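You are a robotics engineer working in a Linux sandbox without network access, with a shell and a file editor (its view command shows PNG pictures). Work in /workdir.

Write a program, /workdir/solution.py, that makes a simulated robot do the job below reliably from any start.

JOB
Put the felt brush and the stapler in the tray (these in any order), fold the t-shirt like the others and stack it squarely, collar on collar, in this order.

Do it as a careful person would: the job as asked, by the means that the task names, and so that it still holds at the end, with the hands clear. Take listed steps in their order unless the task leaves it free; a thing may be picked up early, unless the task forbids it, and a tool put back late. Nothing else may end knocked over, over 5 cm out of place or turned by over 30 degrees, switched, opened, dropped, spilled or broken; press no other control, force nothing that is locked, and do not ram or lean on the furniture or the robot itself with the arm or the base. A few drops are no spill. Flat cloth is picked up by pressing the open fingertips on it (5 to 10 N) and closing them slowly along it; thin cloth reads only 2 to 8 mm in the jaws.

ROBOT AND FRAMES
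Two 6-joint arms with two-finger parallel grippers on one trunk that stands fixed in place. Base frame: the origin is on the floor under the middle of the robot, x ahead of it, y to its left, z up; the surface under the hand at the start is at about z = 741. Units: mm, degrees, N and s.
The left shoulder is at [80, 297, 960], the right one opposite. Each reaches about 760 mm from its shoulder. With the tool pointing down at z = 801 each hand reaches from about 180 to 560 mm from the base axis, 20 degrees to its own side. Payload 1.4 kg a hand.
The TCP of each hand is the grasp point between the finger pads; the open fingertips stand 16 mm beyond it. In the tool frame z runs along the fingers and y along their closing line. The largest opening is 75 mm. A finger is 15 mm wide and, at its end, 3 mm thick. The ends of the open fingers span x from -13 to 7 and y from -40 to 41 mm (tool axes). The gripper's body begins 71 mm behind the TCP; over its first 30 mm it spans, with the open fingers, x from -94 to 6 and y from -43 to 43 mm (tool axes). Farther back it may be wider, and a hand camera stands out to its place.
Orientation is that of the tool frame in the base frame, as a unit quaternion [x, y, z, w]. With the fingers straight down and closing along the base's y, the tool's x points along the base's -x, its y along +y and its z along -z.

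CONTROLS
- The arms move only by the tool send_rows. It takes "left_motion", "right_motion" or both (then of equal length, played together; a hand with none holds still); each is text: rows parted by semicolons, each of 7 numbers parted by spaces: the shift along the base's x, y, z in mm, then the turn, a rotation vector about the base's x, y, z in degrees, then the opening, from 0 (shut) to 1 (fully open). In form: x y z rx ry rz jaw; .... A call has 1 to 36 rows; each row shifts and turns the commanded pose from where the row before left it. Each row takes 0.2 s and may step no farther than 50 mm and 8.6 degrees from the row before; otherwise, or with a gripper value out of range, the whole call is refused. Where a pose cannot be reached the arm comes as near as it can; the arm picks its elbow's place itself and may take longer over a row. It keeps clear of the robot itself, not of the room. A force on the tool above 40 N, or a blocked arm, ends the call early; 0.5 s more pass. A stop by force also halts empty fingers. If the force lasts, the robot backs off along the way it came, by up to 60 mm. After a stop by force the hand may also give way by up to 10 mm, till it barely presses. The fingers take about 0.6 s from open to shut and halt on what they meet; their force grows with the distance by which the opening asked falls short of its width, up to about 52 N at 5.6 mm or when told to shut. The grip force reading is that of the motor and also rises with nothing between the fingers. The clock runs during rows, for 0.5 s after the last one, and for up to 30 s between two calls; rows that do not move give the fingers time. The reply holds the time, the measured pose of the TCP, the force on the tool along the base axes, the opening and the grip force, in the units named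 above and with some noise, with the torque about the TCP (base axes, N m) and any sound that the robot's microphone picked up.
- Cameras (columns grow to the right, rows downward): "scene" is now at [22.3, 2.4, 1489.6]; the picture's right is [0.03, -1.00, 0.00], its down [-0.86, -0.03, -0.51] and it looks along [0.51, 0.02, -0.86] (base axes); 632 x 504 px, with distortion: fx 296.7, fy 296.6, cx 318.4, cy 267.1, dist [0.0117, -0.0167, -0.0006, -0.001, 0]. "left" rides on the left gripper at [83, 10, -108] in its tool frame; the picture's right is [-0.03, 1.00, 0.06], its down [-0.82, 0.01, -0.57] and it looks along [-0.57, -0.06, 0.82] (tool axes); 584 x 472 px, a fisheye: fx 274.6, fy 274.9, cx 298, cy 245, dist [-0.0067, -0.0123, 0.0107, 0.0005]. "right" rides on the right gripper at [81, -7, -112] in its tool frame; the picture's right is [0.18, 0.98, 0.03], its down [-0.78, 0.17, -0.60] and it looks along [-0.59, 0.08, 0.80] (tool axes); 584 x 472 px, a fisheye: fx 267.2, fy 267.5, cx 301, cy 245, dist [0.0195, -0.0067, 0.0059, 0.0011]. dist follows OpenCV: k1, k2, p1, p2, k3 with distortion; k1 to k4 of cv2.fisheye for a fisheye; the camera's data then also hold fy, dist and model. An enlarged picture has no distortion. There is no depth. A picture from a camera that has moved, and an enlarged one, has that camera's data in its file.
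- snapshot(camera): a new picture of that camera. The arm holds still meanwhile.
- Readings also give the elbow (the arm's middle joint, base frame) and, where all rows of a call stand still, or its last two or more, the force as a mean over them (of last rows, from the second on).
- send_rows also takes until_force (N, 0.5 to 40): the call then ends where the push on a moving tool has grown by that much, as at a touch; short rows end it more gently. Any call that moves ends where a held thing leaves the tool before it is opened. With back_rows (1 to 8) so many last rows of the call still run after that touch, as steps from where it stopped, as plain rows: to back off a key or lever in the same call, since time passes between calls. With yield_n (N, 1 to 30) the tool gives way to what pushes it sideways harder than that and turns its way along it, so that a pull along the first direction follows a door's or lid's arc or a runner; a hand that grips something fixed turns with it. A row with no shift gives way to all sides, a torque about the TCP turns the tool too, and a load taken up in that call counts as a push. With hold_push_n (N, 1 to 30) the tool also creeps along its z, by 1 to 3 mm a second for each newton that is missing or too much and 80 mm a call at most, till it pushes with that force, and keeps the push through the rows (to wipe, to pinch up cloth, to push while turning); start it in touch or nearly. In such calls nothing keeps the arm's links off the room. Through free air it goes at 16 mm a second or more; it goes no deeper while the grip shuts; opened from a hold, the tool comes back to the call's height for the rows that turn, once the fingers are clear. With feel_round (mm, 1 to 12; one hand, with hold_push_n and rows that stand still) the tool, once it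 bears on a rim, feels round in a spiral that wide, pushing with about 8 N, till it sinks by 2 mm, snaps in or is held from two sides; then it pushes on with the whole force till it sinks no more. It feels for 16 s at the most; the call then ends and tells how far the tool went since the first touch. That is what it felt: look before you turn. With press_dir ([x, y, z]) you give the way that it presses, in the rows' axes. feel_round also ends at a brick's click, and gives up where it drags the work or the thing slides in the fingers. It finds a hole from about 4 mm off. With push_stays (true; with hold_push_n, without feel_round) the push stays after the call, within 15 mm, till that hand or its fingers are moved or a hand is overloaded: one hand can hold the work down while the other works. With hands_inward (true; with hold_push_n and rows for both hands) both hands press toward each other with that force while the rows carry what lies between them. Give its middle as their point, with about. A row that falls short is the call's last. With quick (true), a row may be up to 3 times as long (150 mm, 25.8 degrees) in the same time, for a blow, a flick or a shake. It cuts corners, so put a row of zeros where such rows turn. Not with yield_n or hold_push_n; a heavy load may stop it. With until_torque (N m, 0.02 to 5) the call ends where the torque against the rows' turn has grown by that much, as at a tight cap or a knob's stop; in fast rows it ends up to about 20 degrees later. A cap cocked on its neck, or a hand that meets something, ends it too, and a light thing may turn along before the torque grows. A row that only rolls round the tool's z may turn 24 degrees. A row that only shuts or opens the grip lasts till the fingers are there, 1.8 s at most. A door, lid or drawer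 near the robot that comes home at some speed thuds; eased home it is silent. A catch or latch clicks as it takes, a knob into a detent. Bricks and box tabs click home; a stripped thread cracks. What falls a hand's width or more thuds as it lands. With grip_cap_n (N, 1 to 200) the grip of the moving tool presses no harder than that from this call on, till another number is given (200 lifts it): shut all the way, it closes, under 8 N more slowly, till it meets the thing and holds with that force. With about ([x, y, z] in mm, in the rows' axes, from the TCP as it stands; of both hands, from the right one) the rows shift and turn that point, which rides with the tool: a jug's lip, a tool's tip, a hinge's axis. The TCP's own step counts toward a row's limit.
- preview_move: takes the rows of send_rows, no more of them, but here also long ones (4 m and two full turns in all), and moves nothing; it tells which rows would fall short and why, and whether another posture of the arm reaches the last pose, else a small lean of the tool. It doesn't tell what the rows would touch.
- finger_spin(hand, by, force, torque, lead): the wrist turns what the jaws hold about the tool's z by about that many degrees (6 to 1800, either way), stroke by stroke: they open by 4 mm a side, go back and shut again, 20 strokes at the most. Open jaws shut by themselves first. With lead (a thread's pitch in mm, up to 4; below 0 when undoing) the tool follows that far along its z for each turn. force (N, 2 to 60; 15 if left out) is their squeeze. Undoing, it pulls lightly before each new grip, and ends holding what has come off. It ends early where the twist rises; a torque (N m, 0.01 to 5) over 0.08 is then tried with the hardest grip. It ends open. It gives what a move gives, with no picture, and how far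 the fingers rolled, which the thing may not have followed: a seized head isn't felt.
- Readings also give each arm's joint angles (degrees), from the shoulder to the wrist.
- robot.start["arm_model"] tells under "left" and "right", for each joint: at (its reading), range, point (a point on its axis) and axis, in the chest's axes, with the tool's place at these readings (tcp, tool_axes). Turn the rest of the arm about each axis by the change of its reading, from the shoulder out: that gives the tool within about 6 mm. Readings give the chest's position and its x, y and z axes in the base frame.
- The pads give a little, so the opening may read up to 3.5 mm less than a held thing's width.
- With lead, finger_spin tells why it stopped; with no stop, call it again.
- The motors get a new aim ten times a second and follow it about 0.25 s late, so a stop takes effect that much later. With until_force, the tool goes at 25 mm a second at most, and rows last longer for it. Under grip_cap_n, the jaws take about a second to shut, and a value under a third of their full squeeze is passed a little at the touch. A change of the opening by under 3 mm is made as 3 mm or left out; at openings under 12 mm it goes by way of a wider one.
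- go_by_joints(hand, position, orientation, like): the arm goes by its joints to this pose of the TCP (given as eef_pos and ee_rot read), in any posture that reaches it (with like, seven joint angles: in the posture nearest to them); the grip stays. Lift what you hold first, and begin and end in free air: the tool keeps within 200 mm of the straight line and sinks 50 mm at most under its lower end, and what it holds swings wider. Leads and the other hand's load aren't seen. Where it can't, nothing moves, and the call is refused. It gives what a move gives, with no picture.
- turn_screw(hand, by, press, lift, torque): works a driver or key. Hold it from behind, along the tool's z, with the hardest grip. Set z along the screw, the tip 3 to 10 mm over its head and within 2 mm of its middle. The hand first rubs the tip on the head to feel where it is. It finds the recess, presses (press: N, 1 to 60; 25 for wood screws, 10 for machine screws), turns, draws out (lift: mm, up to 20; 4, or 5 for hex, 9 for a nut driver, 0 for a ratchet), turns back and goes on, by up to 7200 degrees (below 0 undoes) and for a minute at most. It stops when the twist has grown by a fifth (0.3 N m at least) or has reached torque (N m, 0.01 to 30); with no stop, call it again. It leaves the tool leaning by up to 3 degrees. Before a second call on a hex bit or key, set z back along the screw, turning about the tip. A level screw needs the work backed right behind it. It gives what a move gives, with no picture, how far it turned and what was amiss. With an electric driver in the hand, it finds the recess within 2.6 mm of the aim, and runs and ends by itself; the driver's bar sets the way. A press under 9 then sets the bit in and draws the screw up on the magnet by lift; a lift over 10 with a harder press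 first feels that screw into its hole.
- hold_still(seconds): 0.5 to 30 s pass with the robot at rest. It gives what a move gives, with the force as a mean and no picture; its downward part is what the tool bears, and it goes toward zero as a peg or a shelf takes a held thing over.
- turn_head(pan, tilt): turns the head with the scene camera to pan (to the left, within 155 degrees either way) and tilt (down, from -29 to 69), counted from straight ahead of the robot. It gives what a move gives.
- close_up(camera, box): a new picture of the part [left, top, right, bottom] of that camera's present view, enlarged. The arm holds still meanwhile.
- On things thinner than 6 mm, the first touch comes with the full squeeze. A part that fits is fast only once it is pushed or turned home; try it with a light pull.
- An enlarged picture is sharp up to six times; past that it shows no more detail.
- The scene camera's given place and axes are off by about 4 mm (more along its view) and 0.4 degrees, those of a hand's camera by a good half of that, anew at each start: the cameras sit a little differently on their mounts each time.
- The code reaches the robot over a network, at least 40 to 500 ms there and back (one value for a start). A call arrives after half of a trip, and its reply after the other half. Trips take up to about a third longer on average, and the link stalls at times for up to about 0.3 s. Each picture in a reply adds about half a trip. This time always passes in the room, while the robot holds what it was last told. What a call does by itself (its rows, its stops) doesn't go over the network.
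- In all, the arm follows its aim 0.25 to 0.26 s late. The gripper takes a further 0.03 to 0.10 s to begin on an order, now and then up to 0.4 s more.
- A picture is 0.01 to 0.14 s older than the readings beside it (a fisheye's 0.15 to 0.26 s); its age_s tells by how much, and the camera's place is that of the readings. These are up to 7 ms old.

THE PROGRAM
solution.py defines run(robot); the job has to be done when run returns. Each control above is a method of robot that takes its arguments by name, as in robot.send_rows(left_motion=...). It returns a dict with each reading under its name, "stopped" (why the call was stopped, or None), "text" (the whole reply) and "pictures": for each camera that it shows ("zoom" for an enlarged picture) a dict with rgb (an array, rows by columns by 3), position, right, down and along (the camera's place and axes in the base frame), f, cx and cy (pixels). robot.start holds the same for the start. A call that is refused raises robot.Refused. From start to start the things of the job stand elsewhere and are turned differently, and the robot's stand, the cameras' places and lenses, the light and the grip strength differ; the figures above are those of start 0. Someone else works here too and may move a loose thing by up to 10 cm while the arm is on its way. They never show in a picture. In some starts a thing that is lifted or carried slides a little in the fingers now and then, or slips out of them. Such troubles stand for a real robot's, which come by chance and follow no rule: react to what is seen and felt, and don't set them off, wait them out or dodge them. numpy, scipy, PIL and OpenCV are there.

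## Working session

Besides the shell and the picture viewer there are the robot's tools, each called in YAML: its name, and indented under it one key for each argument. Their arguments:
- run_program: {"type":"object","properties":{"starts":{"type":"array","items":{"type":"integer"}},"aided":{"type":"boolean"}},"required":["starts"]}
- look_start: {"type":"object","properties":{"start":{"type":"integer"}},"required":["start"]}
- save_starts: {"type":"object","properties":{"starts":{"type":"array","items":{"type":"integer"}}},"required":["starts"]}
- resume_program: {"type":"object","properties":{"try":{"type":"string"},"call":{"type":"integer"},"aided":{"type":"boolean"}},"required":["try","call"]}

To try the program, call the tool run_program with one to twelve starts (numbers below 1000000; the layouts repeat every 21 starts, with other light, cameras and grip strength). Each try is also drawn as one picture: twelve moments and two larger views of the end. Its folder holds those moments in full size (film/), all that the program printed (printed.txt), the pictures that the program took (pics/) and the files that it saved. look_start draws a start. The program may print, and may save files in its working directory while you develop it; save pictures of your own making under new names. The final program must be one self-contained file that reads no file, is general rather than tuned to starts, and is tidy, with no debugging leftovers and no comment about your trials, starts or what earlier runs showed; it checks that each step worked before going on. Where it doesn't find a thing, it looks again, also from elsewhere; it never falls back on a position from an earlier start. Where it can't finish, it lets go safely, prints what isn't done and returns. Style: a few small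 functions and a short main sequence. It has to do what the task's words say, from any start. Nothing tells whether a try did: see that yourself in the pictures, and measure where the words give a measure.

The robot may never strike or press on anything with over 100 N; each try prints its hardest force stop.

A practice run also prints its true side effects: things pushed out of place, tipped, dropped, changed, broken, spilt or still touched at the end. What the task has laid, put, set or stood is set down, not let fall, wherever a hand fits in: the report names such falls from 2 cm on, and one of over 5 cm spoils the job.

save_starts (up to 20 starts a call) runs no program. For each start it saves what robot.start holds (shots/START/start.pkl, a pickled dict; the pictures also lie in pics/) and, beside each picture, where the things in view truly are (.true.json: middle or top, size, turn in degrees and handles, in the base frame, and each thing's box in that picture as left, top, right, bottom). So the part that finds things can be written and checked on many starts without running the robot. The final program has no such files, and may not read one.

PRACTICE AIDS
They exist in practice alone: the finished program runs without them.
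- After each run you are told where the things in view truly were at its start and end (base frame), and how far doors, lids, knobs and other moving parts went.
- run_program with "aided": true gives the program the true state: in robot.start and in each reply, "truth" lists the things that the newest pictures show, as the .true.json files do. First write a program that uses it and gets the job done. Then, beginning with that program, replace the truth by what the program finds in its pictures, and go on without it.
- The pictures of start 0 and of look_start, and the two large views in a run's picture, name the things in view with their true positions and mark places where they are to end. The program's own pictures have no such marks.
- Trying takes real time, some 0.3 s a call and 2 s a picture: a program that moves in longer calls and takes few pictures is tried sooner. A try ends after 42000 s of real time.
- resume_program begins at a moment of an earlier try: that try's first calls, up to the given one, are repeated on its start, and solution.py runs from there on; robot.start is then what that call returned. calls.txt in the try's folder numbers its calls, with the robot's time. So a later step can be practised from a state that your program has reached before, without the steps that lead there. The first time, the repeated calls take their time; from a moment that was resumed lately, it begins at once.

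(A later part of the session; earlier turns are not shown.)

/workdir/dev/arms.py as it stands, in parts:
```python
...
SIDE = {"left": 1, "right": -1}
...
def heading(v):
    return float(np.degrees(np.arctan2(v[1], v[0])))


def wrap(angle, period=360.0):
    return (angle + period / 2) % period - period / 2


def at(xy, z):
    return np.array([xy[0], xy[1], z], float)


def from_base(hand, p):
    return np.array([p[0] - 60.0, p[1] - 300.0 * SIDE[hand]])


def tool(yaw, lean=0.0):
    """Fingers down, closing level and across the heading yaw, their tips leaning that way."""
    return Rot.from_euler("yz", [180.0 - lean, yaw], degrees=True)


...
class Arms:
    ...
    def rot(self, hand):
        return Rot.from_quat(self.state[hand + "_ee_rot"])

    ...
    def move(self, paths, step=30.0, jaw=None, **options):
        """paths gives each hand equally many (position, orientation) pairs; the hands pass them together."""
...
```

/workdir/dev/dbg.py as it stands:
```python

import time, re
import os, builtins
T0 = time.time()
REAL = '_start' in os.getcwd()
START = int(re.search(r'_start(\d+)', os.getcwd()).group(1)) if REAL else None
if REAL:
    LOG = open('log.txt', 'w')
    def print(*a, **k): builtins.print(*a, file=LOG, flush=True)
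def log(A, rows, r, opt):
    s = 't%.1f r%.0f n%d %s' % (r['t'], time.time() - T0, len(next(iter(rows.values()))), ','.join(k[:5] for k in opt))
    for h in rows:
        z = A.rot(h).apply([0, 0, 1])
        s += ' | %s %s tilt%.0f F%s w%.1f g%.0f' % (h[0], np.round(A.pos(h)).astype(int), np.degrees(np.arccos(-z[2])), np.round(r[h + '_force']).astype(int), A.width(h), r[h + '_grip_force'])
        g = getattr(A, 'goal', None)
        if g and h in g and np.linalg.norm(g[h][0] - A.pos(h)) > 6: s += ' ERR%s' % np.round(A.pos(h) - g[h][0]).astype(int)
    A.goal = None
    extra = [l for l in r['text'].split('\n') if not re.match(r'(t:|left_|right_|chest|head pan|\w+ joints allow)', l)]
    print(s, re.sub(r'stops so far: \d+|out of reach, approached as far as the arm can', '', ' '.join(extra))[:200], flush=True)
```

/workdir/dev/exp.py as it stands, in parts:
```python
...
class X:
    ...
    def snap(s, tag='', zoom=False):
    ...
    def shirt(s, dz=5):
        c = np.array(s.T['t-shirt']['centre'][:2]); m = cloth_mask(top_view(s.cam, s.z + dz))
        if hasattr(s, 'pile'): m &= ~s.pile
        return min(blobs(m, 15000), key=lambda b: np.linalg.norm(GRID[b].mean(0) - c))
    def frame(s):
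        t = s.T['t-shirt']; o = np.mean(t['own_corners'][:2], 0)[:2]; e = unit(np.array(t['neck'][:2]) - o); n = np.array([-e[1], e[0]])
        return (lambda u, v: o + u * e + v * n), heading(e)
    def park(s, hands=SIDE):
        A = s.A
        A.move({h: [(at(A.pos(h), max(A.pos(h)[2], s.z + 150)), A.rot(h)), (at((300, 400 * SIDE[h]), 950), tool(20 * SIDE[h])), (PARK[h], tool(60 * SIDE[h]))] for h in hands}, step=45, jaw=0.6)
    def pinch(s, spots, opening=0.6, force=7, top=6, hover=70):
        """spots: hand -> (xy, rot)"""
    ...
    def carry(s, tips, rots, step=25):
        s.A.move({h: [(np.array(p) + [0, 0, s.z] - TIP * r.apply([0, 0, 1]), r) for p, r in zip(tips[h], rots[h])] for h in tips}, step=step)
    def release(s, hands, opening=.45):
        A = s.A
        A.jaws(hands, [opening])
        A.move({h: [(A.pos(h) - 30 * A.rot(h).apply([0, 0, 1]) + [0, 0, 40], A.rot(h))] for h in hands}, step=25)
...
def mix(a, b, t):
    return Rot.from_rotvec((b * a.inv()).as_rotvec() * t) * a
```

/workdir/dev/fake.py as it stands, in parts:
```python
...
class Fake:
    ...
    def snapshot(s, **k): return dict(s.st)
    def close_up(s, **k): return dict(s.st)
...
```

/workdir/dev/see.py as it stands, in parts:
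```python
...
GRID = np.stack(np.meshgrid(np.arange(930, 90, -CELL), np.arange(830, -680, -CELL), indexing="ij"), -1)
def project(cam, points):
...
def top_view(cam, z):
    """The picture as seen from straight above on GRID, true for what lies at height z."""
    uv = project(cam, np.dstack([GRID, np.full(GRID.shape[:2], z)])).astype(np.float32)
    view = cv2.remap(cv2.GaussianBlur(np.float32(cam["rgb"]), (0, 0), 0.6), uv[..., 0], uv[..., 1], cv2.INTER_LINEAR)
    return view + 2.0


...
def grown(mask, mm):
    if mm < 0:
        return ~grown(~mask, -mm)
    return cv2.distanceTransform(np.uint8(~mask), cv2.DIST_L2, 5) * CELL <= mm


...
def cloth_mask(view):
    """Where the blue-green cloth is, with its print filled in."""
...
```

```bash
cd /workdir; cat > dev/e4.py <<'E'

def dirn(a): return np.array([np.cos(np.radians(a)), np.sin(np.radians(a))])
def rolled(r, e, angle): return Rot.from_rotvec(at(e, 0) * angle, degrees=True) * r

def zoom(s, pts, pad=10):
    uv = project(s.cam, pts)
    return s.robot.close_up(camera='scene', box=[int(v) for v in [*np.maximum(uv.min(0) - pad, 0), *np.minimum(uv.max(0) + pad, [631, 503])]])['pictures'].get('zoom', s.cam)

def print_frame(s, cam, near, a, dz):
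    view = top_view(cam, s.z + dz); soft = cv2.GaussianBlur(view, (0, 0), .7)
    inside = grown(s.shirt(dz), -14) & (np.linalg.norm(GRID - near, axis=-1) < 140)
    red = soft[..., 0]; m = inside & (red > (np.median(red[inside]) + np.percentile(red[inside], 99.3)) / 2)
    (x, y), size, ang = cv2.minAreaRect(np.float32(GRID[m])); ang = a + wrap(ang - a, 90)
    print('print', round(x), round(y), np.round(size), round(ang, 1), 'expected', np.round(near), a)
    return np.array([x, y]), ang

def tuck(s, uf, inset, slack, phi, opening):
    P, a = s.frame(); w = 182 - inset
    p = {h: P(uf, w * SIDE[h]) for h in SIDE}
    r0 = {h: tool(max(a - 90, heading(from_base(h, p[h])) - 100)) for h in SIDE}
    s.pinch({h: (p[h], r0[h]) for h in SIDE}, opening=opening)
    F = np.array([430, P(250, 0)[1] - 150]); M = P(uf, 0); w -= slack; e = dirn(phi)
    def go(path, step):
        s.carry({h: [at(m + w * SIDE[h] * dirn(b + 90), z) for m, b, z in path] for h in SIDE},
                {h: [mix(r0[h], tool(phi - 90), (b - a) / (phi - a)) for m, b, z in path] for h in SIDE}, step=step)
    go([(M, a, 275)], 35); s.snap('up')
    go([(M + (F + 265 * e - M) * k, a + (phi - a) * k, 275 - 15 * k) for k in (.2, .4, .6, .8, 1)], 30)
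    go([(F + 25 * e, phi, 40), (F, phi, 20)], 30)
    s.release(SIDE, .3); s.park(); s.snap('tucked', True)
    return F

def zigzag(s, F, phi, ub, opening, v1, z1, roll, force):
    e = dirn(phi); n = dirn(phi + 90)
    cam = zoom(s, [at(F + u * e + v * n, s.z) for u in (0, 250) for v in (-190, 190)])
    C, a = print_frame(s, cam, F + 88 * e, phi, 14) if REAL else (F + 88 * e, phi)
    e = dirn(a); n = dirn(a + 90)
    q = GRID[s.shirt(8)] - C; ua = (q @ e)[abs(q @ n - 107) < 20].min() + 24 if REAL else -66
    print('ua', ua)
    U = {'right': ua, 'left': ub - 338.5}
    r0 = {'right': tool(a, 27), 'left': tool(a, -12)}
    s.pinch({h: (C + U[h] * e + 107 * n, r0[h]) for h in SIDE}, opening=opening, top=16, force=force)
    def go(path, step):
        s.carry({h: [at(C + (U[h] - 2 * SIDE[h]) * e + v * n, z) for v, z, k in path] for h in SIDE},
                {h: [rolled(r0[h], e, -k) for v, z, k in path] for h in SIDE}, step=step)
    go([(40, 150, 0), (30, 390, 15), (80, 385, 15)], 35); s.snap('hang')
    zoom(s, [at(C + u * e + 80 * n, s.z + z) for u in (-140, 220) for z in (0, 400)], 25)
    go([(v1, z1, 0)], 30); s.snap('turn')
    go([(-107, 198, 0), (-45, 152, 10), (45, 72, roll), (97, 32, roll)], 25); s.snap('end')
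    s.release(SIDE, .27); s.park(['right']); s.park(['left']); s.snap('done')
    cam = zoom(s, [at(C + u * e + v * n, s.z) for u in (-140, 220) for v in (-170, 170)])
    if REAL:
        q = GRID[s.shirt(20)] - C; print('extent', np.percentile(q @ e, [0, 100]).round(), np.percentile(q @ n, [0, 100]).round(), 'area', len(q) * 4)
        print_frame(s, cam, C, a, 30)
    s.A.move({'left': [(at((300, 400), 950), tool(0)), (at(C + [-130, 200], s.z + 130), tool(-50, 20))]}, jaw=1); s.robot.snapshot(camera='left')

def piles(s, tag):
    r = s.robot.snapshot(camera='scene')
    T = sorted([t for t in r['truth'] if t['name'] == 'folded t-shirt' and 'centre' in t], key=lambda t: -t['centre'][2])
    print('PILE', tag, [(t['centre'], t['yaw'], t['tilt']) for t in T])
    if T: s.c, s.b = np.array(T[0]['centre'][:2]), s.b + wrap(T[0]['yaw'] + 90 - s.b, 90)

def push(s, side, offset, slant, length, turn=0, jaw=0):
    """side: heading of the inward normal in the pile frame"""
    A = s.A; d = s.b + side; half = 122 if side % 180 == 0 else 107.5
    p = s.c - half * dirn(d) + offset * dirn(d + 90)
    yaw = heading(from_base('left', p)); yaw += wrap(d + turn / 2 - yaw, 180) - turn / 2
    r = tool(yaw)
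    print('PUSH', side, offset, slant, length, turn, jaw, np.round(p))
    A.move({'left': [(at(p - 40 * dirn(d), s.z + 110), r), (at(p - 40 * dirn(d), s.z + 23), r), (at(p - 8 * dirn(d), s.z + 23), r)]}, jaw=jaw, step=25)
    p = p - 8 * dirn(d); path = []
    for k in range(1, 9):
        p = p + length / 8 * dirn(d + slant + turn * (k - .5) / 8); path.append((at(p, s.z + 23), tool(yaw + turn * k / 8)))
    A.move({'left': path[:4]}, step=15); s.robot.snapshot(camera='left')
    A.move({'left': path[4:]}, step=15)
    A.move({'left': [(at(p - 15 * dirn(d + turn), s.z + 28), A.rot('left')), (at(p - 15 * dirn(d + turn), s.z + 110), A.rot('left')), (at((300, 100), 950), tool(-30))]})
    piles(s, '')

V = {1: (250, 22, 3, 70, .5, 450, .55, -165, 180, 30, 8), 3: (250, 22, 0, 70, .4, 450, .7, -165, 180, 30, 8), 10: (250, 18, -3, 70, .5, 445, .55, -135, 210, 30, 10),
     0: (250, 22, 0, 70, .5, 450, .55, -165, 180, 0, 8), 2: (250, 22, 0, 70, .5, 450, .45, -165, 180, 40, 8), 4: (250, 22, 0, 70, .5, 445, .7, -190, 150, 30, 8),
     15: (245, 22, 0, 70, .5, 450, .55, -150, 195, 30, 6), 6: (255, 30, 0, 70, .5, 450, .55, -165, 180, 15, 8)}
PUSH = {24: [(0, -80, 0, 100, 20), (180, -80, 0, 100, 20), (0, -80, -30, 100, 20), (180, -80, -30, 100, 20), (0, 80, 30, 120, -30), (180, 80, 30, 120, -30)],
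        45: [(0, 0, 0, 80, 0, 1), (180, 0, 0, 80, 0, 1), (0, -55, -20, 120, 25, 1), (180, -55, -20, 120, 25, 1), (0, -55, -30, 120, 35, 1), (180, -55, -30, 120, 35, 1)],
        13: [(0, -85, -45, 140, 30), (180, -85, -45, 140, 30), (0, 85, 15, 140, -30), (180, 85, 15, 140, -30)]}
def run(robot):
    s = X(robot); s.fast = False; s.park(); s.snap('start')
    if START in PUSH:
        s.b = 0; piles(s, 'start'); s.A.move({'left': [(at((320, 350), 930), tool(0))]})
        for p in PUSH[START]: push(s, *p)
        return
    s.pile = grown(cloth_mask(top_view(s.cam, s.z + 5)) & ~s.shirt(), 5)
    v = V[START]
    F = tuck(s, *v[:5]); zigzag(s, F, v[3], *v[5:])
E
cat dev/arms.py dev/see.py dev/dbg.py dev/exp.py dev/e4.py > solution.py; python3 dev/fake.py 1 4 0 24 45 13 2>&1 | grep -v '^##' | cut -c1-150 | grep -v "^t.*| l [^|]*$" | head -90
```

```text
===== 1
t3.1 r0 n12  | l [170 560 960] tilt0 F[0 0 0] w45.0 g0 | r [ 170 -560  960] tilt0 F[ 1  0 -1] w45.0 g0 
t9.0 r0 n26  | l [464 227 780] tilt0 F[0 0 0] w37.5 g0 | r [492 -92 780] tilt0 F[ 1  0 -1] w37.5 g0 
t10.1 r0 n2  | l [464 227 756] tilt0 F[0 0 0] w37.5 g0 | r [492 -92 756] tilt0 F[ 1  0 -1] w37.5 g0 
t11.4 r0 n3 hold_,press | l [464 227 756] tilt0 F[0 0 0] w37.5 g0 | r [492 -92 756] tilt0 F[ 1  0 -1] w37.5 g0 
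t12.7 r0 n3 hold_,press | l [464 227 756] tilt0 F[0 0 0] w37.5 g0 | r [492 -92 756] tilt0 F[ 1  0 -1] w37.5 g0 
t14.0 r0 n3 hold_,press | l [464 227 756] tilt0 F[0 0 0] w37.5 g0 | r [492 -92 756] tilt0 F[ 1  0 -1] w37.5 g0 
t15.3 r0 n3 hold_,press | l [464 227 756] tilt0 F[0 0 0] w37.5 g0 | r [492 -92 756] tilt0 F[ 1  0 -1] w37.5 g0 
t16.2 r0 n1 hold_,press | l [464 227 756] tilt0 F[0 0 0] w4.0 g0 | r [492 -92 756] tilt0 F[ 1  0 -1] w4.0 g0 
t17.3 r0 n2  | l [464 227 788] tilt0 F[0 0 0] w4.0 g0 | r [492 -92 788] tilt0 F[ 1  0 -1] w4.0 g0 
t19.6 r0 n8  | l [ 464  224 1035] tilt12 F[0 0 0] w4.0 g0 | r [ 492  -89 1035] tilt15 F[ 1  0 -1] w4.0 g0 
t23.5 r0 n16  | l [ 373  220 1020] tilt4 F[0 0 0] w4.0 g0 | r [ 668  113 1020] tilt78 F[ 1  0 -1] w4.0 g0 
t26.8 r0 n13  | l [282 -29 780] tilt0 F[0 0 0] w4.0 g0 | r [ 578 -136  780] tilt14 F[ 1  0 -1] w4.0 g0 
t27.7 r0 n1  | l [282 -29 780] tilt0 F[0 0 0] w22.5 g0 | r [ 578 -136  780] tilt14 F[ 1  0 -1] w22.5 g0 
t29.0 r0 n3  | l [282 -29 850] tilt0 F[0 0 0] w22.5 g0 | r [ 571 -138  849] tilt15 F[ 1  0 -1] w22.5 g0 
t33.3 r0 n18  | l [170 560 960] tilt0 F[0 0 0] w45.0 g0 | r [ 170 -560  960] tilt0 F[ 1  0 -1] w45.0 g0 
ua -66
t38.8 r0 n24  | l [399 145 790] tilt12 F[0 0 0] w41.2 g0 | r [334 -32 788] tilt27 F[ 1  0 -1] w41.2 g0 
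t40.1 r0 n3  | l [399 145 756] tilt12 F[0 0 0] w41.2 g0 | r [334 -32 754] tilt27 F[ 1  0 -1] w41.2 g0 
t41.4 r0 n3 hold_,press | l [399 145 756] tilt12 F[0 0 0] w41.2 g0 | r [334 -32 754] tilt27 F[ 1  0 -1] w41.2 g0 
t42.7 r0 n3 hold_,press | l [399 145 756] tilt12 F[0 0 0] w41.2 g0 | r [334 -32 754] tilt27 F[ 1  0 -1] w41.2 g0 
t44.0 r0 n3 hold_,press | l [399 145 756] tilt12 F[0 0 0] w41.2 g0 | r [334 -32 754] tilt27 F[ 1  0 -1] w41.2 g0 
t45.3 r0 n3 hold_,press | l [399 145 756] tilt12 F[0 0 0] w41.2 g0 | r [334 -32 754] tilt27 F[ 1  0 -1] w41.2 g0 
t46.2 r0 n1 hold_,press | l [399 145 756] tilt12 F[0 0 0] w4.0 g0 | r [334 -32 754] tilt27 F[ 1  0 -1] w4.0 g0 
t47.3 r0 n2  | l [399 145 788] tilt12 F[0 0 0] w4.0 g0 | r [334 -32 786] tilt27 F[ 1  0 -1] w4.0 g0 
t50.6 r0 n13  | l [ 420  135 1144] tilt30 F[0 0 0] w4.0 g0 | r [ 357  -38 1143] tilt32 F[ 1  0 -1] w4.0 g0 
t53.5 r0 n11  | l [654  50 940] tilt43 F[0 0 0] w4.0 g0 | r [ 591 -123  938] tilt33 F[ 1  0 -1] w4.0 g0 
t57.4 r0 n16  | l [400 142 790] tilt32 F[0 0 0] w4.0 g0 | r [338 -31 788] tilt39 F[ 1  0 -1] w4.0 g0 
t58.3 r0 n1  | l [400 142 790] tilt32 F[0 0 0] w20.2 g0 | r [338 -31 788] tilt39 F[ 1  0 -1] w20.2 g0 
t59.6 r0 n3  | l [389 153 855] tilt32 F[0 0 0] w20.2 g0 | r [321 -39 851] tilt39 F[ 1  0 -1] w20.2 g0 
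t65.3 r0 n25  | r [ 170 -560  960] tilt0 F[ 1  0 -1] w45.0 g0 
===== 4
t4.1 r0 n17  | l [170 560 960] tilt0 F[0 0 0] w45.0 g0 | r [ 170 -560  960] tilt0 F[ 1  1 -1] w45.0 g0 
t10.4 r0 n28  | l [473  97 773] tilt0 F[0 0 0] w37.5 g0 | r [ 434 -220  773] tilt0 F[ 1  1 -1] w37.5 g0 
t11.5 r0 n2  | l [473  97 749] tilt0 F[0 0 0] w37.5 g0 | r [ 434 -220  749] tilt0 F[ 1  1 -1] w37.5 g0 
t12.8 r0 n3 hold_,press | l [473  97 749] tilt0 F[0 0 0] w37.5 g0 | r [ 434 -220  749] tilt0 F[ 1  1 -1] w37.5 g0 
t14.1 r0 n3 hold_,press | l [473  97 749] tilt0 F[0 0 0] w37.5 g0 | r [ 434 -220  749] tilt0 F[ 1  1 -1] w37.5 g0 
t15.4 r0 n3 hold_,press | l [473  97 749] tilt0 F[0 0 0] w37.5 g0 | r [ 434 -220  749] tilt0 F[ 1  1 -1] w37.5 g0 
t16.7 r0 n3 hold_,press | l [473  97 749] tilt0 F[0 0 0] w37.5 g0 | r [ 434 -220  749] tilt0 F[ 1  1 -1] w37.5 g0 
t17.6 r0 n1 hold_,press | l [473  97 749] tilt0 F[0 0 0] w4.0 g0 | r [ 434 -220  749] tilt0 F[ 1  1 -1] w4.0 g0 
t18.7 r0 n2  | l [473  97 781] tilt0 F[0 0 0] w4.0 g0 | r [ 434 -220  781] tilt0 F[ 1  1 -1] w4.0 g0 
t21.0 r0 n8  | l [ 473   97 1028] tilt15 F[0 0 0] w4.0 g0 | r [ 434 -220 1028] tilt6 F[ 1  1 -1] w4.0 g0 
t24.9 r0 n16  | l [ 370   92 1013] tilt7 F[0 0 0] w4.0 g0 | r [ 671  -17 1013] tilt60 F[ 1  1 -1] w4.0 g0 
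t28.2 r0 n13  | l [ 280 -157  773] tilt5 F[0 0 0] w4.0 g0 | r [ 580 -266  773] tilt9 F[ 1  1 -1] w4.0 g0 
t29.1 r0 n1  | l [ 280 -157  773] tilt5 F[0 0 0] w22.5 g0 | r [ 580 -266  773] tilt9 F[ 1  1 -1] w22.5 g0 
t30.4 r0 n3  | l [ 279 -155  843] tilt6 F[0 0 0] w22.5 g0 | r [ 576 -266  843] tilt12 F[ 1  1 -1] w22.5 g0 
t35.3 r0 n21  | l [170 560 960] tilt0 F[0 0 0] w45.0 g0 | r [ 170 -560  960] tilt0 F[ 1  1 -1] w45.0 g0 
ua -66
t40.8 r1 n24  | l [397  11 783] tilt12 F[0 0 0] w52.5 g0 | r [ 334 -161  781] tilt27 F[ 1  1 -1] w52.5 g0 
t42.1 r1 n3  | l [397  11 749] tilt12 F[0 0 0] w52.5 g0 | r [ 334 -161  747] tilt27 F[ 1  1 -1] w52.5 g0 
t43.4 r1 n3 hold_,press | l [397  11 749] tilt12 F[0 0 0] w52.5 g0 | r [ 334 -161  747] tilt27 F[ 1  1 -1] w52.5 g0 
t44.7 r1 n3 hold_,press | l [397  11 749] tilt12 F[0 0 0] w52.5 g0 | r [ 334 -161  747] tilt27 F[ 1  1 -1] w52.5 g0 
t46.0 r1 n3 hold_,press | l [397  11 749] tilt12 F[0 0 0] w52.5 g0 | r [ 334 -161  747] tilt27 F[ 1  1 -1] w52.5 g0 
t47.3 r1 n3 hold_,press | l [397  11 749] tilt12 F[0 0 0] w52.5 g0 | r [ 334 -161  747] tilt27 F[ 1  1 -1] w52.5 g0 
t48.2 r1 n1 hold_,press | l [397  11 749] tilt12 F[0 0 0] w4.0 g0 | r [ 334 -161  747] tilt27 F[ 1  1 -1] w4.0 g0 
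t49.3 r1 n2  | l [397  11 781] tilt12 F[0 0 0] w4.0 g0 | r [ 334 -161  779] tilt27 F[ 1  1 -1] w4.0 g0 
t52.6 r1 n13  | l [ 418    1 1137] tilt29 F[0 0 0] w4.0 g0 | r [ 357 -167 1136] tilt31 F[ 1  1 -1] w4.0 g0 
t55.9 r1 n13  | l [676 -92 903] tilt65 F[0 0 0] w4.0 g0 | r [ 614 -261  901] tilt32 F[ 1  1 -1] w4.0 g0 
t60.0 r1 n17  | l [398   8 783] tilt32 F[0 0 0] w4.0 g0 | r [ 338 -160  781] tilt39 F[ 1  1 -1] w4.0 g0 
t60.9 r1 n1  | l [398   8 783] tilt32 F[0 0 0] w20.2 g0 | r [ 338 -160  781] tilt39 F[ 1  1 -1] w20.2 g0 
t62.2 r1 n3  | l [387  19 848] tilt32 F[0 0 0] w20.2 g0 | r [ 321 -168  844] tilt39 F[ 1  1 -1] w20.2 g0 
t67.9 r1 n25  | r [ 170 -560  960] tilt0 F[ 1  1 -1] w45.0 g0 
===== 0
t3.1 r1 n12  | l [170 560 960] tilt0 F[0 0 0] w45.0 g0 | r [ 170 -560  960] tilt0 F[0 0 0] w45.0 g0 
t9.4 r1 n28  | l [538 297 777] tilt0 F[0 0 0] w37.5 g0 | r [478 -17 777] tilt0 F[0 0 0] w37.5 g0 
t10.5 r1 n2  | l [538 297 753] tilt0 F[0 0 0] w37.5 g0 | r [478 -17 753] tilt0 F[0 0 0] w37.5 g0 
t11.8 r1 n3 hold_,press | l [538 297 753] tilt0 F[0 0 0] w37.5 g0 | r [478 -17 753] tilt0 F[0 0 0] w37.5 g0 
t13.1 r1 n3 hold_,press | l [538 297 753] tilt0 F[0 0 0] w37.5 g0 | r [478 -17 753] tilt0 F[0 0 0] w37.5 g0 
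t14.4 r1 n3 hold_,press | l [538 297 753] tilt0 F[0 0 0] w37.5 g0 | r [478 -17 753] tilt0 F[0 0 0] w37.5 g0 
t15.7 r1 n3 hold_,press | l [538 297 753] tilt0 F[0 0 0] w37.5 g0 | r [478 -17 753] tilt0 F[0 0 0] w37.5 g0 
t16.6 r1 n1 hold_,press | l [538 297 753] tilt0 F[0 0 0] w4.0 g0 | r [478 -17 753] tilt0 F[0 0 0] w4.0 g0 
t17.7 r1 n2  | l [538 297 785] tilt0 F[0 0 0] w4.0 g0 | r [478 -17 785] tilt0 F[0 0 0] w4.0 g0 
t20.0 r1 n8  | l [ 538  297 1032] tilt15 F[0 0 0] w4.0 g0 | r [ 478  -17 1032] tilt18 F[0 0 0] w4.0 g0 
UNREACHABLE right [ 670.98615731  184.29937274 1017.        ]
UNREACHABLE right [ 665.04640953  169.41045138 1017.75      ]
UNREACHABLE right [ 667.02632545  174.37342516 1017.5       ]
UNREACHABLE right [ 669.00624138  179.33639895 1017.25      ]
UNREACHABLE right [ 670.98615731  184.29937274 1017.        ]
t25.5 r1 n24  | l [ 370  294 1017] tilt3 F[0 0 0] w4.0 g0 | r [ 671  184 1017] tilt58 F[0 0 0] w4.0 g0 
t28.8 r1 n13  | l [280  45 777] tilt0 F[0 0 0] w4.0 g0 | r [580 -65 777] tilt19 F[0 0 0] w4.0 g0 
t29.7 r1 n1  | l [280  45 777] tilt0 F[0 0 0] w22.5 g0 | r [580 -65 777] tilt19 F[0 0 0] w22.5 g0 
t31.0 r1 n3  | l [280  45 847] tilt0 F[0 0 0] w22.5 g0 | r [571 -69 845] tilt19 F[0 0 0] w22.5 g0 
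t35.5 r1 n19  | l [170 560 960] tilt0 F[0 0 0] w45.0 g0 | r [ 170 -560  960] tilt0 F[0 0 0] w45.0 g0 
ua -66
t41.0 r1 n24  | l [399 217 787] tilt12 F[0 0 0] w41.2 g0 | r [334  40 785] tilt27 F[0 0 0] w41.2 g0 
t42.3 r1 n3  | l [399 217 753] tilt12 F[0 0 0] w41.2 g0 | r [334  40 751] tilt27 F[0 0 0] w41.2 g0 
t43.6 r1 n3 hold_,press | l [399 217 753] tilt12 F[0 0 0] w41.2 g0 | r [334  40 751] tilt27 F[0 0 0] w41.2 g0 
t44.9 r1 n3 hold_,press | l [399 217 753] tilt12 F[0 0 0] w41.2 g0 | r [334  40 751] tilt27 F[0 0 0] w41.2 g0 
t46.2 r1 n3 hold_,press | l [399 217 753] tilt12 F[0 0 0] w41.2 g0 | r [334  40 751] tilt27 F[0 0 0] w41.2 g0 
t47.5 r1 n3 hold_,press | l [399 217 753] tilt12 F[0 0 0] w41.2 g0 | r [334  40 751] tilt27 F[0 0 0] w41.2 g0 
```

```bash
cd /workdir; python3 - <<'E'
s=open('dev/exp.py').read()
old=s[s.index("        t = s.T['t-shirt']; o = np.mean"):s.index("        return (lambda u, v")]
new='''        t = s.T['t-shirt']; Q = np.array(t['own_corners'] + [t['neck']])[:, :2] @ [1, 1j]
        M = np.array([182j, -182j, 386 - 275j, 386 + 275j, 484])
        fits = [(lambda r: (r, Q[i] - r * M[i]))(np.exp(1j * np.angle((Q[i] - Q[j]) / (M[i] - M[j])))) for i in range(5) for j in range(i)]
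        r, o = min(fits, key=lambda f: np.minimum(abs(f[0] * M + f[1] - Q), 12).sum())
        o = np.array([o.real, o.imag]); e = np.array([r.real, r.imag]); n = np.array([-e[1], e[0]])
'''
open('dev/exp.py','w').write(s.replace(old,new))
s=open('dev/e4.py').read()
s=s.replace("F = np.array([430, P(250, 0)[1] - 150])","F = np.array([375, P(250, 0)[1] - 130])").replace(", 70, .",", 55, .")
open('dev/e4.py','w').write(s)
E
cat dev/arms.py dev/see.py dev/dbg.py dev/exp.py dev/e4.py > solution.py; python3 dev/fake.py 1 3 10 0 2 4 15 6 24 45 13 2>&1 | grep -E "UNREACH|===|Error|tilt[6-9][0-9]|line" | cut -c1-150 | head -40
```

```text
===== 1
t22.9 r0 n13  | l [ 398  244 1020] tilt6 F[0 0 0] w4.0 g0 | r [ 656   64 1020] tilt64 F[ 1  0 -1] w4.0 g0 
===== 3
t23.3 r0 n13  | l [ 396  227 1024] tilt7 F[0 0 0] w4.0 g0 | r [ 658   43 1024] tilt61 F[-1  0 -1] w4.0 g0 
===== 10
===== 0
t23.3 r1 n14  | l [ 396  304 1017] tilt4 F[0 0 0] w4.0 g0 | r [ 658  120 1017] tilt73 F[0 0 0] w4.0 g0 
===== 2
t23.5 r1 n12  | l [ 396  310 1024] tilt6 F[0 0 1] w4.0 g0 | r [ 658  127 1024] tilt75 F[ 0  0 -1] w4.0 g0 
===== 4
t54.9 r2 n13  | l [ 643 -143  903] tilt68 F[0 0 0] w4.0 g0 | r [ 540 -290  901] tilt27 F[ 1  1 -1] w4.0 g0 
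===== 15
===== 6
t22.9 r2 n12  | l [ 402  259 1020] tilt6 F[-1  0  1] w4.0 g0 | r [ 652   85 1020] tilt66 F[0 0 0] w4.0 g0 
===== 24
===== 45
===== 13
```

run_program:
  starts: [1,3,10,0,2,4,15,6,24,45,13]
  aided: true

```text
start 1: the program ran to its end; ended at 82 s after 39 calls; force stops 0; side effects: none; picture: runs/008_start1/film.png
truly, at the start (base frame, mm): felt brush middle [534.0, -300.0, 761.0], turned -70.0 degrees; tray top [372.0, -333.0, 749.0], turned 93.0 degrees; stapler middle [725.0, 380.0, 761.0], turned -60.0 degrees; t-shirt middle [488.0, 68.0, 747.0], its own corners (two of the hem, then the upper outer ends) [[213.0, 228.0, 746.0], [245.0, -136.0, 747.0], [638.0, -194.0, 747.0], [590.0, 353.0, 747.0]], the middle of its top edge [711.0, 88.0, 746.0], 100% lying open; folded t-shirt middle [382.0, 477.0, 775.0], turned -68.0 degrees; folded t-shirt middle [391.0, 490.0, 755.0], turned -70.0 degrees; tray middle [372.0, -333.0, 758.0], turned -87.0 degrees
truly, at the end (base frame, mm): felt brush middle [534.0, -300.0, 761.0], turned -70.0 degrees; tray top [372.0, -333.0, 749.0], turned 93.0 degrees; stapler middle [725.0, 380.0, 761.0], turned -60.0 degrees; t-shirt middle [421.0, 16.0, 757.0], its own corners (two of the hem, then the upper outer ends) [[468.0, 129.0, 746.0], [516.0, 94.0, 746.0], [406.0, 61.0, 745.0], [446.0, 27.0, 762.0]], the middle of its top edge [498.0, 106.0, 752.0], 28% lying open; folded t-shirt middle [382.0, 477.0, 775.0], turned -68.0 degrees; folded t-shirt middle [391.0, 490.0, 755.0], turned -70.0 degrees; tray middle [372.0, -333.0, 758.0], turned -87.0 degrees
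truly, parts that move: stapler arm turns from 0 (shut) to 9 (open) degrees: -0 at the start, -0 to -0 on the way, -0 at the end

start 3: the program crashed; ended at 30 s after 19 calls; force stops 0; side effects: none; picture: runs/008_start3/film.png
truly, at the start (base frame, mm): felt brush middle [545.0, -384.0, 766.0], turned 74.0 degrees; tray top [282.0, -345.0, 753.0], turned 72.0 degrees; stapler middle [709.0, 410.0, 763.0], turned -69.0 degrees; t-shirt middle [456.0, 47.0, 750.0], its own corners (two of the hem, then the upper outer ends) [[217.0, 256.0, 750.0], [179.0, -107.0, 751.0], [553.0, -240.0, 751.0], [612.0, 306.0, 751.0]], the middle of its top edge [679.0, 23.0, 750.0], 100% lying open; folded t-shirt middle [426.0, 479.0, 779.0], turned -97.0 degrees; tray middle [282.0, -345.0, 761.0], turned -108.0 degrees; folded t-shirt middle [435.0, 480.0, 758.0], turned -100.0 degrees
truly, at the end (base frame, mm): felt brush middle [545.0, -384.0, 766.0], turned 74.0 degrees; tray top [282.0, -345.0, 753.0], turned 72.0 degrees; stapler middle [709.0, 410.0, 763.0], turned -69.0 degrees; t-shirt middle [567.0, -31.0, 766.0], its own corners (two of the hem, then the upper outer ends) [[449.0, -116.0, 750.0], [579.0, -32.0, 775.0], [645.0, -104.0, 759.0], [599.0, 110.0, 749.0]], the middle of its top edge [655.0, -44.0, 750.0], 27% lying open; tray middle [282.0, -345.0, 761.0], turned -108.0 degrees; folded t-shirt middle [426.0, 479.0, 779.0], turned -97.0 degrees; folded t-shirt middle [435.0, 480.0, 758.0], turned -100.0 degrees
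truly, parts that move: stapler arm turns from 0 (shut) to 9 (open) degrees: -0 at the start, -0 to -0 on the way, -0 at the end
Traceback (most recent call last):
  File "solution.py", line 394, in run
    F = tuck(s, *v[:5]); zigzag(s, F, v[3], *v[5:])
                         ~~~~~~^^^^^^^^^^^^^^^^^^^^
  File "solution.py", line 339, in zigzag
    q = GRID[s.shirt(8)] - C; ua = (q @ e)[abs(q @ n - 107) < 20].min() + 24 if REAL else -66
                                   ~~~~~~~~~~~~~~~~~~~~~~~~~~~~~~~~~~^^
ValueError: zero-size array to reduction operation minimum which has no identity

start 10: the program ran to its end; ended at 77 s after 39 calls; force stops 0; side effects: none; picture: runs/008_start10/film.png
truly, at the start (base frame, mm): felt brush middle [543.0, -346.0, 757.0], turned 172.0 degrees; tray top [339.0, -413.0, 745.0], turned 88.0 degrees; stapler middle [739.0, 298.0, 756.0], turned -154.0 degrees; t-shirt middle [489.0, -9.0, 742.0], its own corners (two of the hem, then the upper outer ends) [[236.0, 182.0, 741.0], [223.0, -182.0, 743.0], [606.0, -288.0, 742.0], [625.0, 261.0, 742.0]], the middle of its top edge [713.0, -17.0, 741.0], 100% lying open; folded t-shirt middle [414.0, 384.0, 771.0], turned -87.0 degrees; folded t-shirt middle [427.0, 391.0, 750.0], turned -90.0 degrees; tray middle [339.0, -413.0, 755.0], turned -92.0 degrees
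truly, at the end (base frame, mm): felt brush middle [543.0, -346.0, 757.0], turned 172.0 degrees; tray top [339.0, -413.0, 745.0], turned 88.0 degrees; stapler middle [739.0, 298.0, 756.0], turned -154.0 degrees; t-shirt middle [431.0, -60.0, 752.0], its own corners (two of the hem, then the upper outer ends) [[451.0, 51.0, 741.0], [540.0, 7.0, 741.0], [438.0, -20.0, 741.0], [461.0, -54.0, 745.0]], the middle of its top edge [496.0, 45.0, 746.0], 31% lying open; tray middle [339.0, -413.0, 755.0], turned -92.0 degrees; folded t-shirt middle [414.0, 384.0, 771.0], turned -87.0 degrees; folded t-shirt middle [427.0, 391.0, 750.0], turned -90.0 degrees
truly, parts that move: stapler arm turns from 0 (shut) to 9 (open) degrees: -0 at the start, -0 to -0 on the way, -0 at the end

start 0: the program ran to its end; ended at 75 s after 42 calls; force stops 0; side effects: none; picture: runs/008_start0/film.png
truly, at the start (base frame, mm): felt brush middle [469.0, -278.0, 758.0], turned 26.0 degrees; tray top [276.0, -249.0, 746.0], turned 84.0 degrees; stapler middle [596.0, 554.0, 756.0], turned -151.0 degrees; t-shirt middle [444.0, 127.0, 744.0], its own corners (two of the hem, then the upper outer ends) [[192.0, 322.0, 743.0], [333.0, 53.0, 763.0], [549.0, -156.0, 743.0], [585.0, 391.0, 743.0]], the middle of its top edge [663.0, 110.0, 743.0], 98% lying open; tray middle [276.0, -249.0, 756.0], turned -96.0 degrees; folded t-shirt middle [331.0, 526.0, 772.0], turned -85.0 degrees; folded t-shirt middle [343.0, 537.0, 751.0], turned -88.0 degrees; stapler arm middle [595.0, 553.0, 780.0], turned to -0.0 degrees (shut 0.0, open 9.0)
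truly, at the end (base frame, mm): felt brush middle [469.0, -278.0, 758.0], turned 26.0 degrees; tray top [276.0, -249.0, 746.0], turned 84.0 degrees; stapler middle [596.0, 554.0, 756.0], turned -151.0 degrees; t-shirt middle [370.0, 190.0, 757.0], its own corners (two of the hem, then the upper outer ends) [[230.0, 331.0, 743.0], [391.0, 208.0, 759.0], [547.0, 64.0, 743.0], [305.0, 263.0, 755.0]], the middle of its top edge [448.0, 282.0, 755.0], 40% lying open; folded t-shirt middle [331.0, 526.0, 772.0], turned -85.0 degrees; folded t-shirt middle [343.0, 537.0, 751.0], turned -88.0 degrees; tray middle [276.0, -249.0, 756.0], turned -96.0 degrees; stapler arm middle [595.0, 553.0, 780.0], turned to -0.0 degrees (shut 0.0, open 9.0)
truly, parts that move: stapler arm turns from 0 (shut) to 9 (open) degrees: -0 at the start, -0 to -0 on the way, -0 at the end

start 2: the program ran to its end; ended at 101 s after 39 calls; force stops 0; side effects: none; picture: runs/008_start2/film.png
truly, at the start (base frame, mm): felt brush middle [531.0, -294.0, 765.0], turned 9.0 degrees; tray top [347.0, -273.0, 753.0], turned 87.0 degrees; stapler middle [674.0, 476.0, 764.0], turned 3.0 degrees; t-shirt middle [471.0, 135.0, 751.0], its own corners (two of the hem, then the upper outer ends) [[213.0, 314.0, 750.0], [214.0, -48.0, 750.0], [516.0, -34.0, 767.0], [600.0, 406.0, 750.0]], the middle of its top edge [694.0, 130.0, 750.0], 99% lying open; folded t-shirt middle [333.0, 468.0, 779.0], turned -82.0 degrees; folded t-shirt middle [344.0, 479.0, 759.0], turned -84.0 degrees; tray middle [347.0, -273.0, 763.0], turned -93.0 degrees
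truly, at the end (base frame, mm): felt brush middle [531.0, -294.0, 765.0], turned 9.0 degrees; tray top [347.0, -273.0, 753.0], turned 87.0 degrees; stapler middle [674.0, 476.0, 764.0], turned 3.0 degrees; t-shirt middle [430.0, 78.0, 761.0], its own corners (two of the hem, then the upper outer ends) [[469.0, 202.0, 750.0], [519.0, 158.0, 750.0], [410.0, 101.0, 749.0], [463.0, 91.0, 763.0]], the middle of its top edge [488.0, 168.0, 759.0], 29% lying open; folded t-shirt middle [333.0, 468.0, 779.0], turned -82.0 degrees; folded t-shirt middle [344.0, 479.0, 759.0], turned -84.0 degrees; tray middle [347.0, -273.0, 763.0], turned -93.0 degrees
truly, parts that move: stapler arm turns from 0 (shut) to 9 (open) degrees: -0 at the start, -0 to -0 on the way, -0 at the end

start 4: the program ran to its end; ended at 93 s after 40 calls; force stops 0; side effects: none; picture: runs/008_start4/film.png
truly, at the start (base frame, mm): felt brush middle [629.0, -444.0, 754.0], turned -163.0 degrees; tray top [278.0, -442.0, 742.0], turned 97.0 degrees; stapler middle [701.0, 285.0, 753.0], turned -154.0 degrees; t-shirt middle [455.0, -59.0, 741.0], its own corners (two of the hem, then the upper outer ends) [[226.0, 151.0, 739.0], [185.0, -212.0, 740.0], [564.0, -340.0, 742.0], [625.0, 191.0, 741.0]], the middle of its top edge [538.0, -72.0, 743.0], 88% lying open; tray middle [278.0, -442.0, 751.0], turned -83.0 degrees; folded t-shirt middle [416.0, 357.0, 768.0], turned -82.0 degrees; folded t-shirt middle [428.0, 369.0, 747.0], turned -84.0 degrees
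truly, at the end (base frame, mm): felt brush middle [629.0, -444.0, 754.0], turned -163.0 degrees; tray top [278.0, -442.0, 742.0], turned 97.0 degrees; stapler middle [701.0, 285.0, 753.0], turned -154.0 degrees; t-shirt middle [420.0, -108.0, 749.0], its own corners (two of the hem, then the upper outer ends) [[441.0, 47.0, 740.0], [507.0, -35.0, 738.0], [408.0, -87.0, 738.0], [446.0, -103.0, 742.0]], the middle of its top edge [488.0, -15.0, 749.0], 31% lying open; tray middle [278.0, -442.0, 751.0], turned -83.0 degrees; folded t-shirt middle [416.0, 357.0, 768.0], turned -82.0 degrees; folded t-shirt middle [428.0, 369.0, 747.0], turned -84.0 degrees
truly, parts that move: stapler arm turns from 0 (shut) to 9 (open) degrees: -0 at the start, -0 to -0 on the way, -0 at the end

start 15: the program ran to its end; ended at 79 s after 39 calls; force stops 0; side effects: none; picture: runs/008_start15/film.png
truly, at the start (base frame, mm): felt brush middle [532.0, -401.0, 755.0], turned 22.0 degrees; tray top [265.0, -404.0, 743.0], turned 88.0 degrees; stapler middle [616.0, 319.0, 754.0], turned -177.0 degrees; t-shirt middle [457.0, -16.0, 742.0], its own corners (two of the hem, then the upper outer ends) [[405.0, 54.0, 757.0], [172.0, -158.0, 742.0], [545.0, -299.0, 741.0], [609.0, 246.0, 741.0]], the middle of its top edge [674.0, -38.0, 740.0], 95% lying open; folded t-shirt middle [352.0, 367.0, 769.0], turned -98.0 degrees; folded t-shirt middle [361.0, 368.0, 749.0], turned -100.0 degrees; tray middle [265.0, -404.0, 752.0], turned -92.0 degrees; stapler arm middle [614.0, 319.0, 779.0], turned to -0.0 degrees (shut 0.0, open 9.0)
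truly, at the end (base frame, mm): felt brush middle [532.0, -401.0, 755.0], turned 22.0 degrees; tray top [265.0, -404.0, 743.0], turned 88.0 degrees; stapler middle [616.0, 319.0, 754.0], turned -177.0 degrees; t-shirt middle [445.0, -72.0, 750.0], its own corners (two of the hem, then the upper outer ends) [[499.0, 12.0, 740.0], [582.0, -25.0, 740.0], [440.0, -49.0, 739.0], [493.0, -89.0, 744.0]], the middle of its top edge [513.0, 26.0, 749.0], 29% lying open; tray middle [265.0, -404.0, 752.0], turned -92.0 degrees; folded t-shirt middle [352.0, 367.0, 769.0], turned -98.0 degrees; folded t-shirt middle [361.0, 368.0, 749.0], turned -100.0 degrees; stapler arm middle [614.0, 319.0, 779.0], turned to -0.0 degrees (shut 0.0, open 9.0)
truly, parts that move: stapler arm turns from 0 (shut) to 9 (open) degrees: -0 at the start, -0 to -0 on the way, -0 at the end

start 6: the program ran to its end; ended at 75 s after 39 calls; force stops 0; side effects: none; picture: runs/008_start6/film.png
truly, at the start (base frame, mm): felt brush middle [582.0, -325.0, 762.0], turned -147.0 degrees; tray top [299.0, -313.0, 748.0], turned 87.0 degrees; stapler middle [679.0, 411.0, 759.0], turned 176.0 degrees; t-shirt middle [435.0, 77.0, 747.0], its own corners (two of the hem, then the upper outer ends) [[178.0, 264.0, 745.0], [179.0, -100.0, 746.0], [567.0, -188.0, 745.0], [539.0, 217.0, 765.0]], the middle of its top edge [660.0, 87.0, 745.0], 97% lying open; tray middle [299.0, -313.0, 757.0], turned -93.0 degrees; folded t-shirt middle [405.0, 501.0, 775.0], turned -93.0 degrees; folded t-shirt middle [414.0, 501.0, 754.0], turned -96.0 degrees
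truly, at the end (base frame, mm): felt brush middle [582.0, -325.0, 762.0], turned -147.0 degrees; tray top [299.0, -313.0, 748.0], turned 87.0 degrees; stapler middle [679.0, 411.0, 759.0], turned 176.0 degrees; t-shirt middle [440.0, 18.0, 756.0], its own corners (two of the hem, then the upper outer ends) [[492.0, 146.0, 745.0], [576.0, 92.0, 745.0], [431.0, 31.0, 745.0], [446.0, 45.0, 763.0]], the middle of its top edge [506.0, 102.0, 749.0], 32% lying open; folded t-shirt middle [405.0, 501.0, 775.0], turned -93.0 degrees; tray middle [299.0, -313.0, 757.0], turned -93.0 degrees; folded t-shirt middle [414.0, 501.0, 754.0], turned -96.0 degrees
truly, parts that move: stapler arm turns from 0 (shut) to 9 (open) degrees: -0 at the start, -0 to -0 on the way, -0 at the end

start 24: the program ran to its end; ended at 93 s after 42 calls; force stops 0; side effects: shop pile tipped; shop pile on the floor; shop pile on the floor; shop pile was pushed out of place; shop pile was pushed out of place; shop pile was dropped, not set down; picture: runs/008_start24/film.png
truly, at the start (base frame, mm): felt brush middle [545.0, -384.0, 766.0], turned 74.0 degrees; tray top [282.0, -345.0, 753.0], turned 72.0 degrees; stapler middle [709.0, 410.0, 763.0], turned -69.0 degrees; t-shirt middle [456.0, 47.0, 750.0], its own corners (two of the hem, then the upper outer ends) [[217.0, 256.0, 750.0], [179.0, -107.0, 751.0], [553.0, -240.0, 751.0], [612.0, 306.0, 751.0]], the middle of its top edge [679.0, 23.0, 750.0], 100% lying open; folded t-shirt middle [426.0, 479.0, 779.0], turned -97.0 degrees; folded t-shirt middle [435.0, 480.0, 758.0], turned -100.0 degrees; tray middle [282.0, -345.0, 761.0], turned -108.0 degrees
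truly, at the end (base frame, mm): felt brush middle [545.0, -384.0, 766.0], turned 74.0 degrees; tray top [282.0, -345.0, 753.0], turned 72.0 degrees; stapler middle [709.0, 410.0, 763.0], turned -69.0 degrees; t-shirt middle [456.0, 47.0, 750.0], its own corners (two of the hem, then the upper outer ends) [[217.0, 256.0, 750.0], [179.0, -107.0, 751.0], [553.0, -240.0, 751.0], [612.0, 306.0, 751.0]], the middle of its top edge [679.0, 23.0, 750.0], 100% lying open; tray middle [282.0, -345.0, 761.0], turned -108.0 degrees
truly, parts that move: stapler arm turns from 0 (shut) to 9 (open) degrees: -0 at the start, -0 to -0 on the way, -0 at the end

start 45: the program ran to its end; ended at 75 s after 42 calls; force stops 0; side effects: shop pile tipped; shop pile on the floor; shop pile on the floor; shop pile was pushed out of place; shop pile was pushed out of place; shop pile was dropped, not set down; picture: runs/008_start45/film.png
truly, at the start (base frame, mm): felt brush middle [545.0, -384.0, 766.0], turned 74.0 degrees; tray top [282.0, -345.0, 753.0], turned 72.0 degrees; stapler middle [709.0, 410.0, 763.0], turned -69.0 degrees; t-shirt middle [456.0, 47.0, 750.0], its own corners (two of the hem, then the upper outer ends) [[217.0, 256.0, 750.0], [179.0, -107.0, 751.0], [553.0, -240.0, 751.0], [612.0, 306.0, 751.0]], the middle of its top edge [679.0, 23.0, 750.0], 100% lying open; folded t-shirt middle [426.0, 479.0, 779.0], turned -97.0 degrees; folded t-shirt middle [435.0, 480.0, 758.0], turned -100.0 degrees; tray middle [282.0, -345.0, 761.0], turned -108.0 degrees
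truly, at the end (base frame, mm): felt brush middle [545.0, -384.0, 766.0], turned 74.0 degrees; tray top [282.0, -345.0, 753.0], turned 72.0 degrees; stapler middle [709.0, 410.0, 763.0], turned -69.0 degrees; t-shirt middle [456.0, 47.0, 750.0], its own corners (two of the hem, then the upper outer ends) [[217.0, 256.0, 750.0], [179.0, -107.0, 751.0], [553.0, -240.0, 751.0], [612.0, 306.0, 751.0]], the middle of its top edge [679.0, 23.0, 750.0], 100% lying open; tray middle [282.0, -345.0, 761.0], turned -108.0 degrees
truly, parts that move: stapler arm turns from 0 (shut) to 9 (open) degrees: -0 at the start, -0 to -0 on the way, -0 at the end

start 13: the program ran to its end; ended at 64 s after 30 calls; force stops 0; side effects: shop pile was pushed out of place; picture: runs/008_start13/film.png
truly, at the start (base frame, mm): felt brush middle [494.0, -365.0, 762.0], turned -139.0 degrees; tray top [284.0, -362.0, 750.0], turned 85.0 degrees; stapler middle [687.0, 368.0, 760.0], turned -141.0 degrees; t-shirt middle [447.0, 28.0, 748.0], its own corners (two of the hem, then the upper outer ends) [[201.0, 227.0, 747.0], [176.0, -137.0, 748.0], [574.0, -206.0, 758.0], [594.0, 290.0, 747.0]], the middle of its top edge [669.0, 9.0, 747.0], 100% lying open; tray middle [284.0, -362.0, 758.0], turned -95.0 degrees; folded t-shirt middle [417.0, 454.0, 776.0], turned -97.0 degrees; folded t-shirt middle [426.0, 454.0, 755.0], turned -100.0 degrees
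truly, at the end (base frame, mm): felt brush middle [494.0, -365.0, 762.0], turned -139.0 degrees; tray top [284.0, -362.0, 750.0], turned 85.0 degrees; stapler middle [687.0, 368.0, 760.0], turned -141.0 degrees; t-shirt middle [447.0, 28.0, 748.0], its own corners (two of the hem, then the upper outer ends) [[201.0, 227.0, 747.0], [176.0, -137.0, 748.0], [574.0, -206.0, 758.0], [594.0, 290.0, 747.0]], the middle of its top edge [669.0, 9.0, 747.0], 100% lying open; tray middle [284.0, -362.0, 758.0], turned -95.0 degrees
truly, parts that move: stapler arm turns from 0 (shut) to 9 (open) degrees: -0 at the start, -0 to -0 on the way, -0 at the end
```

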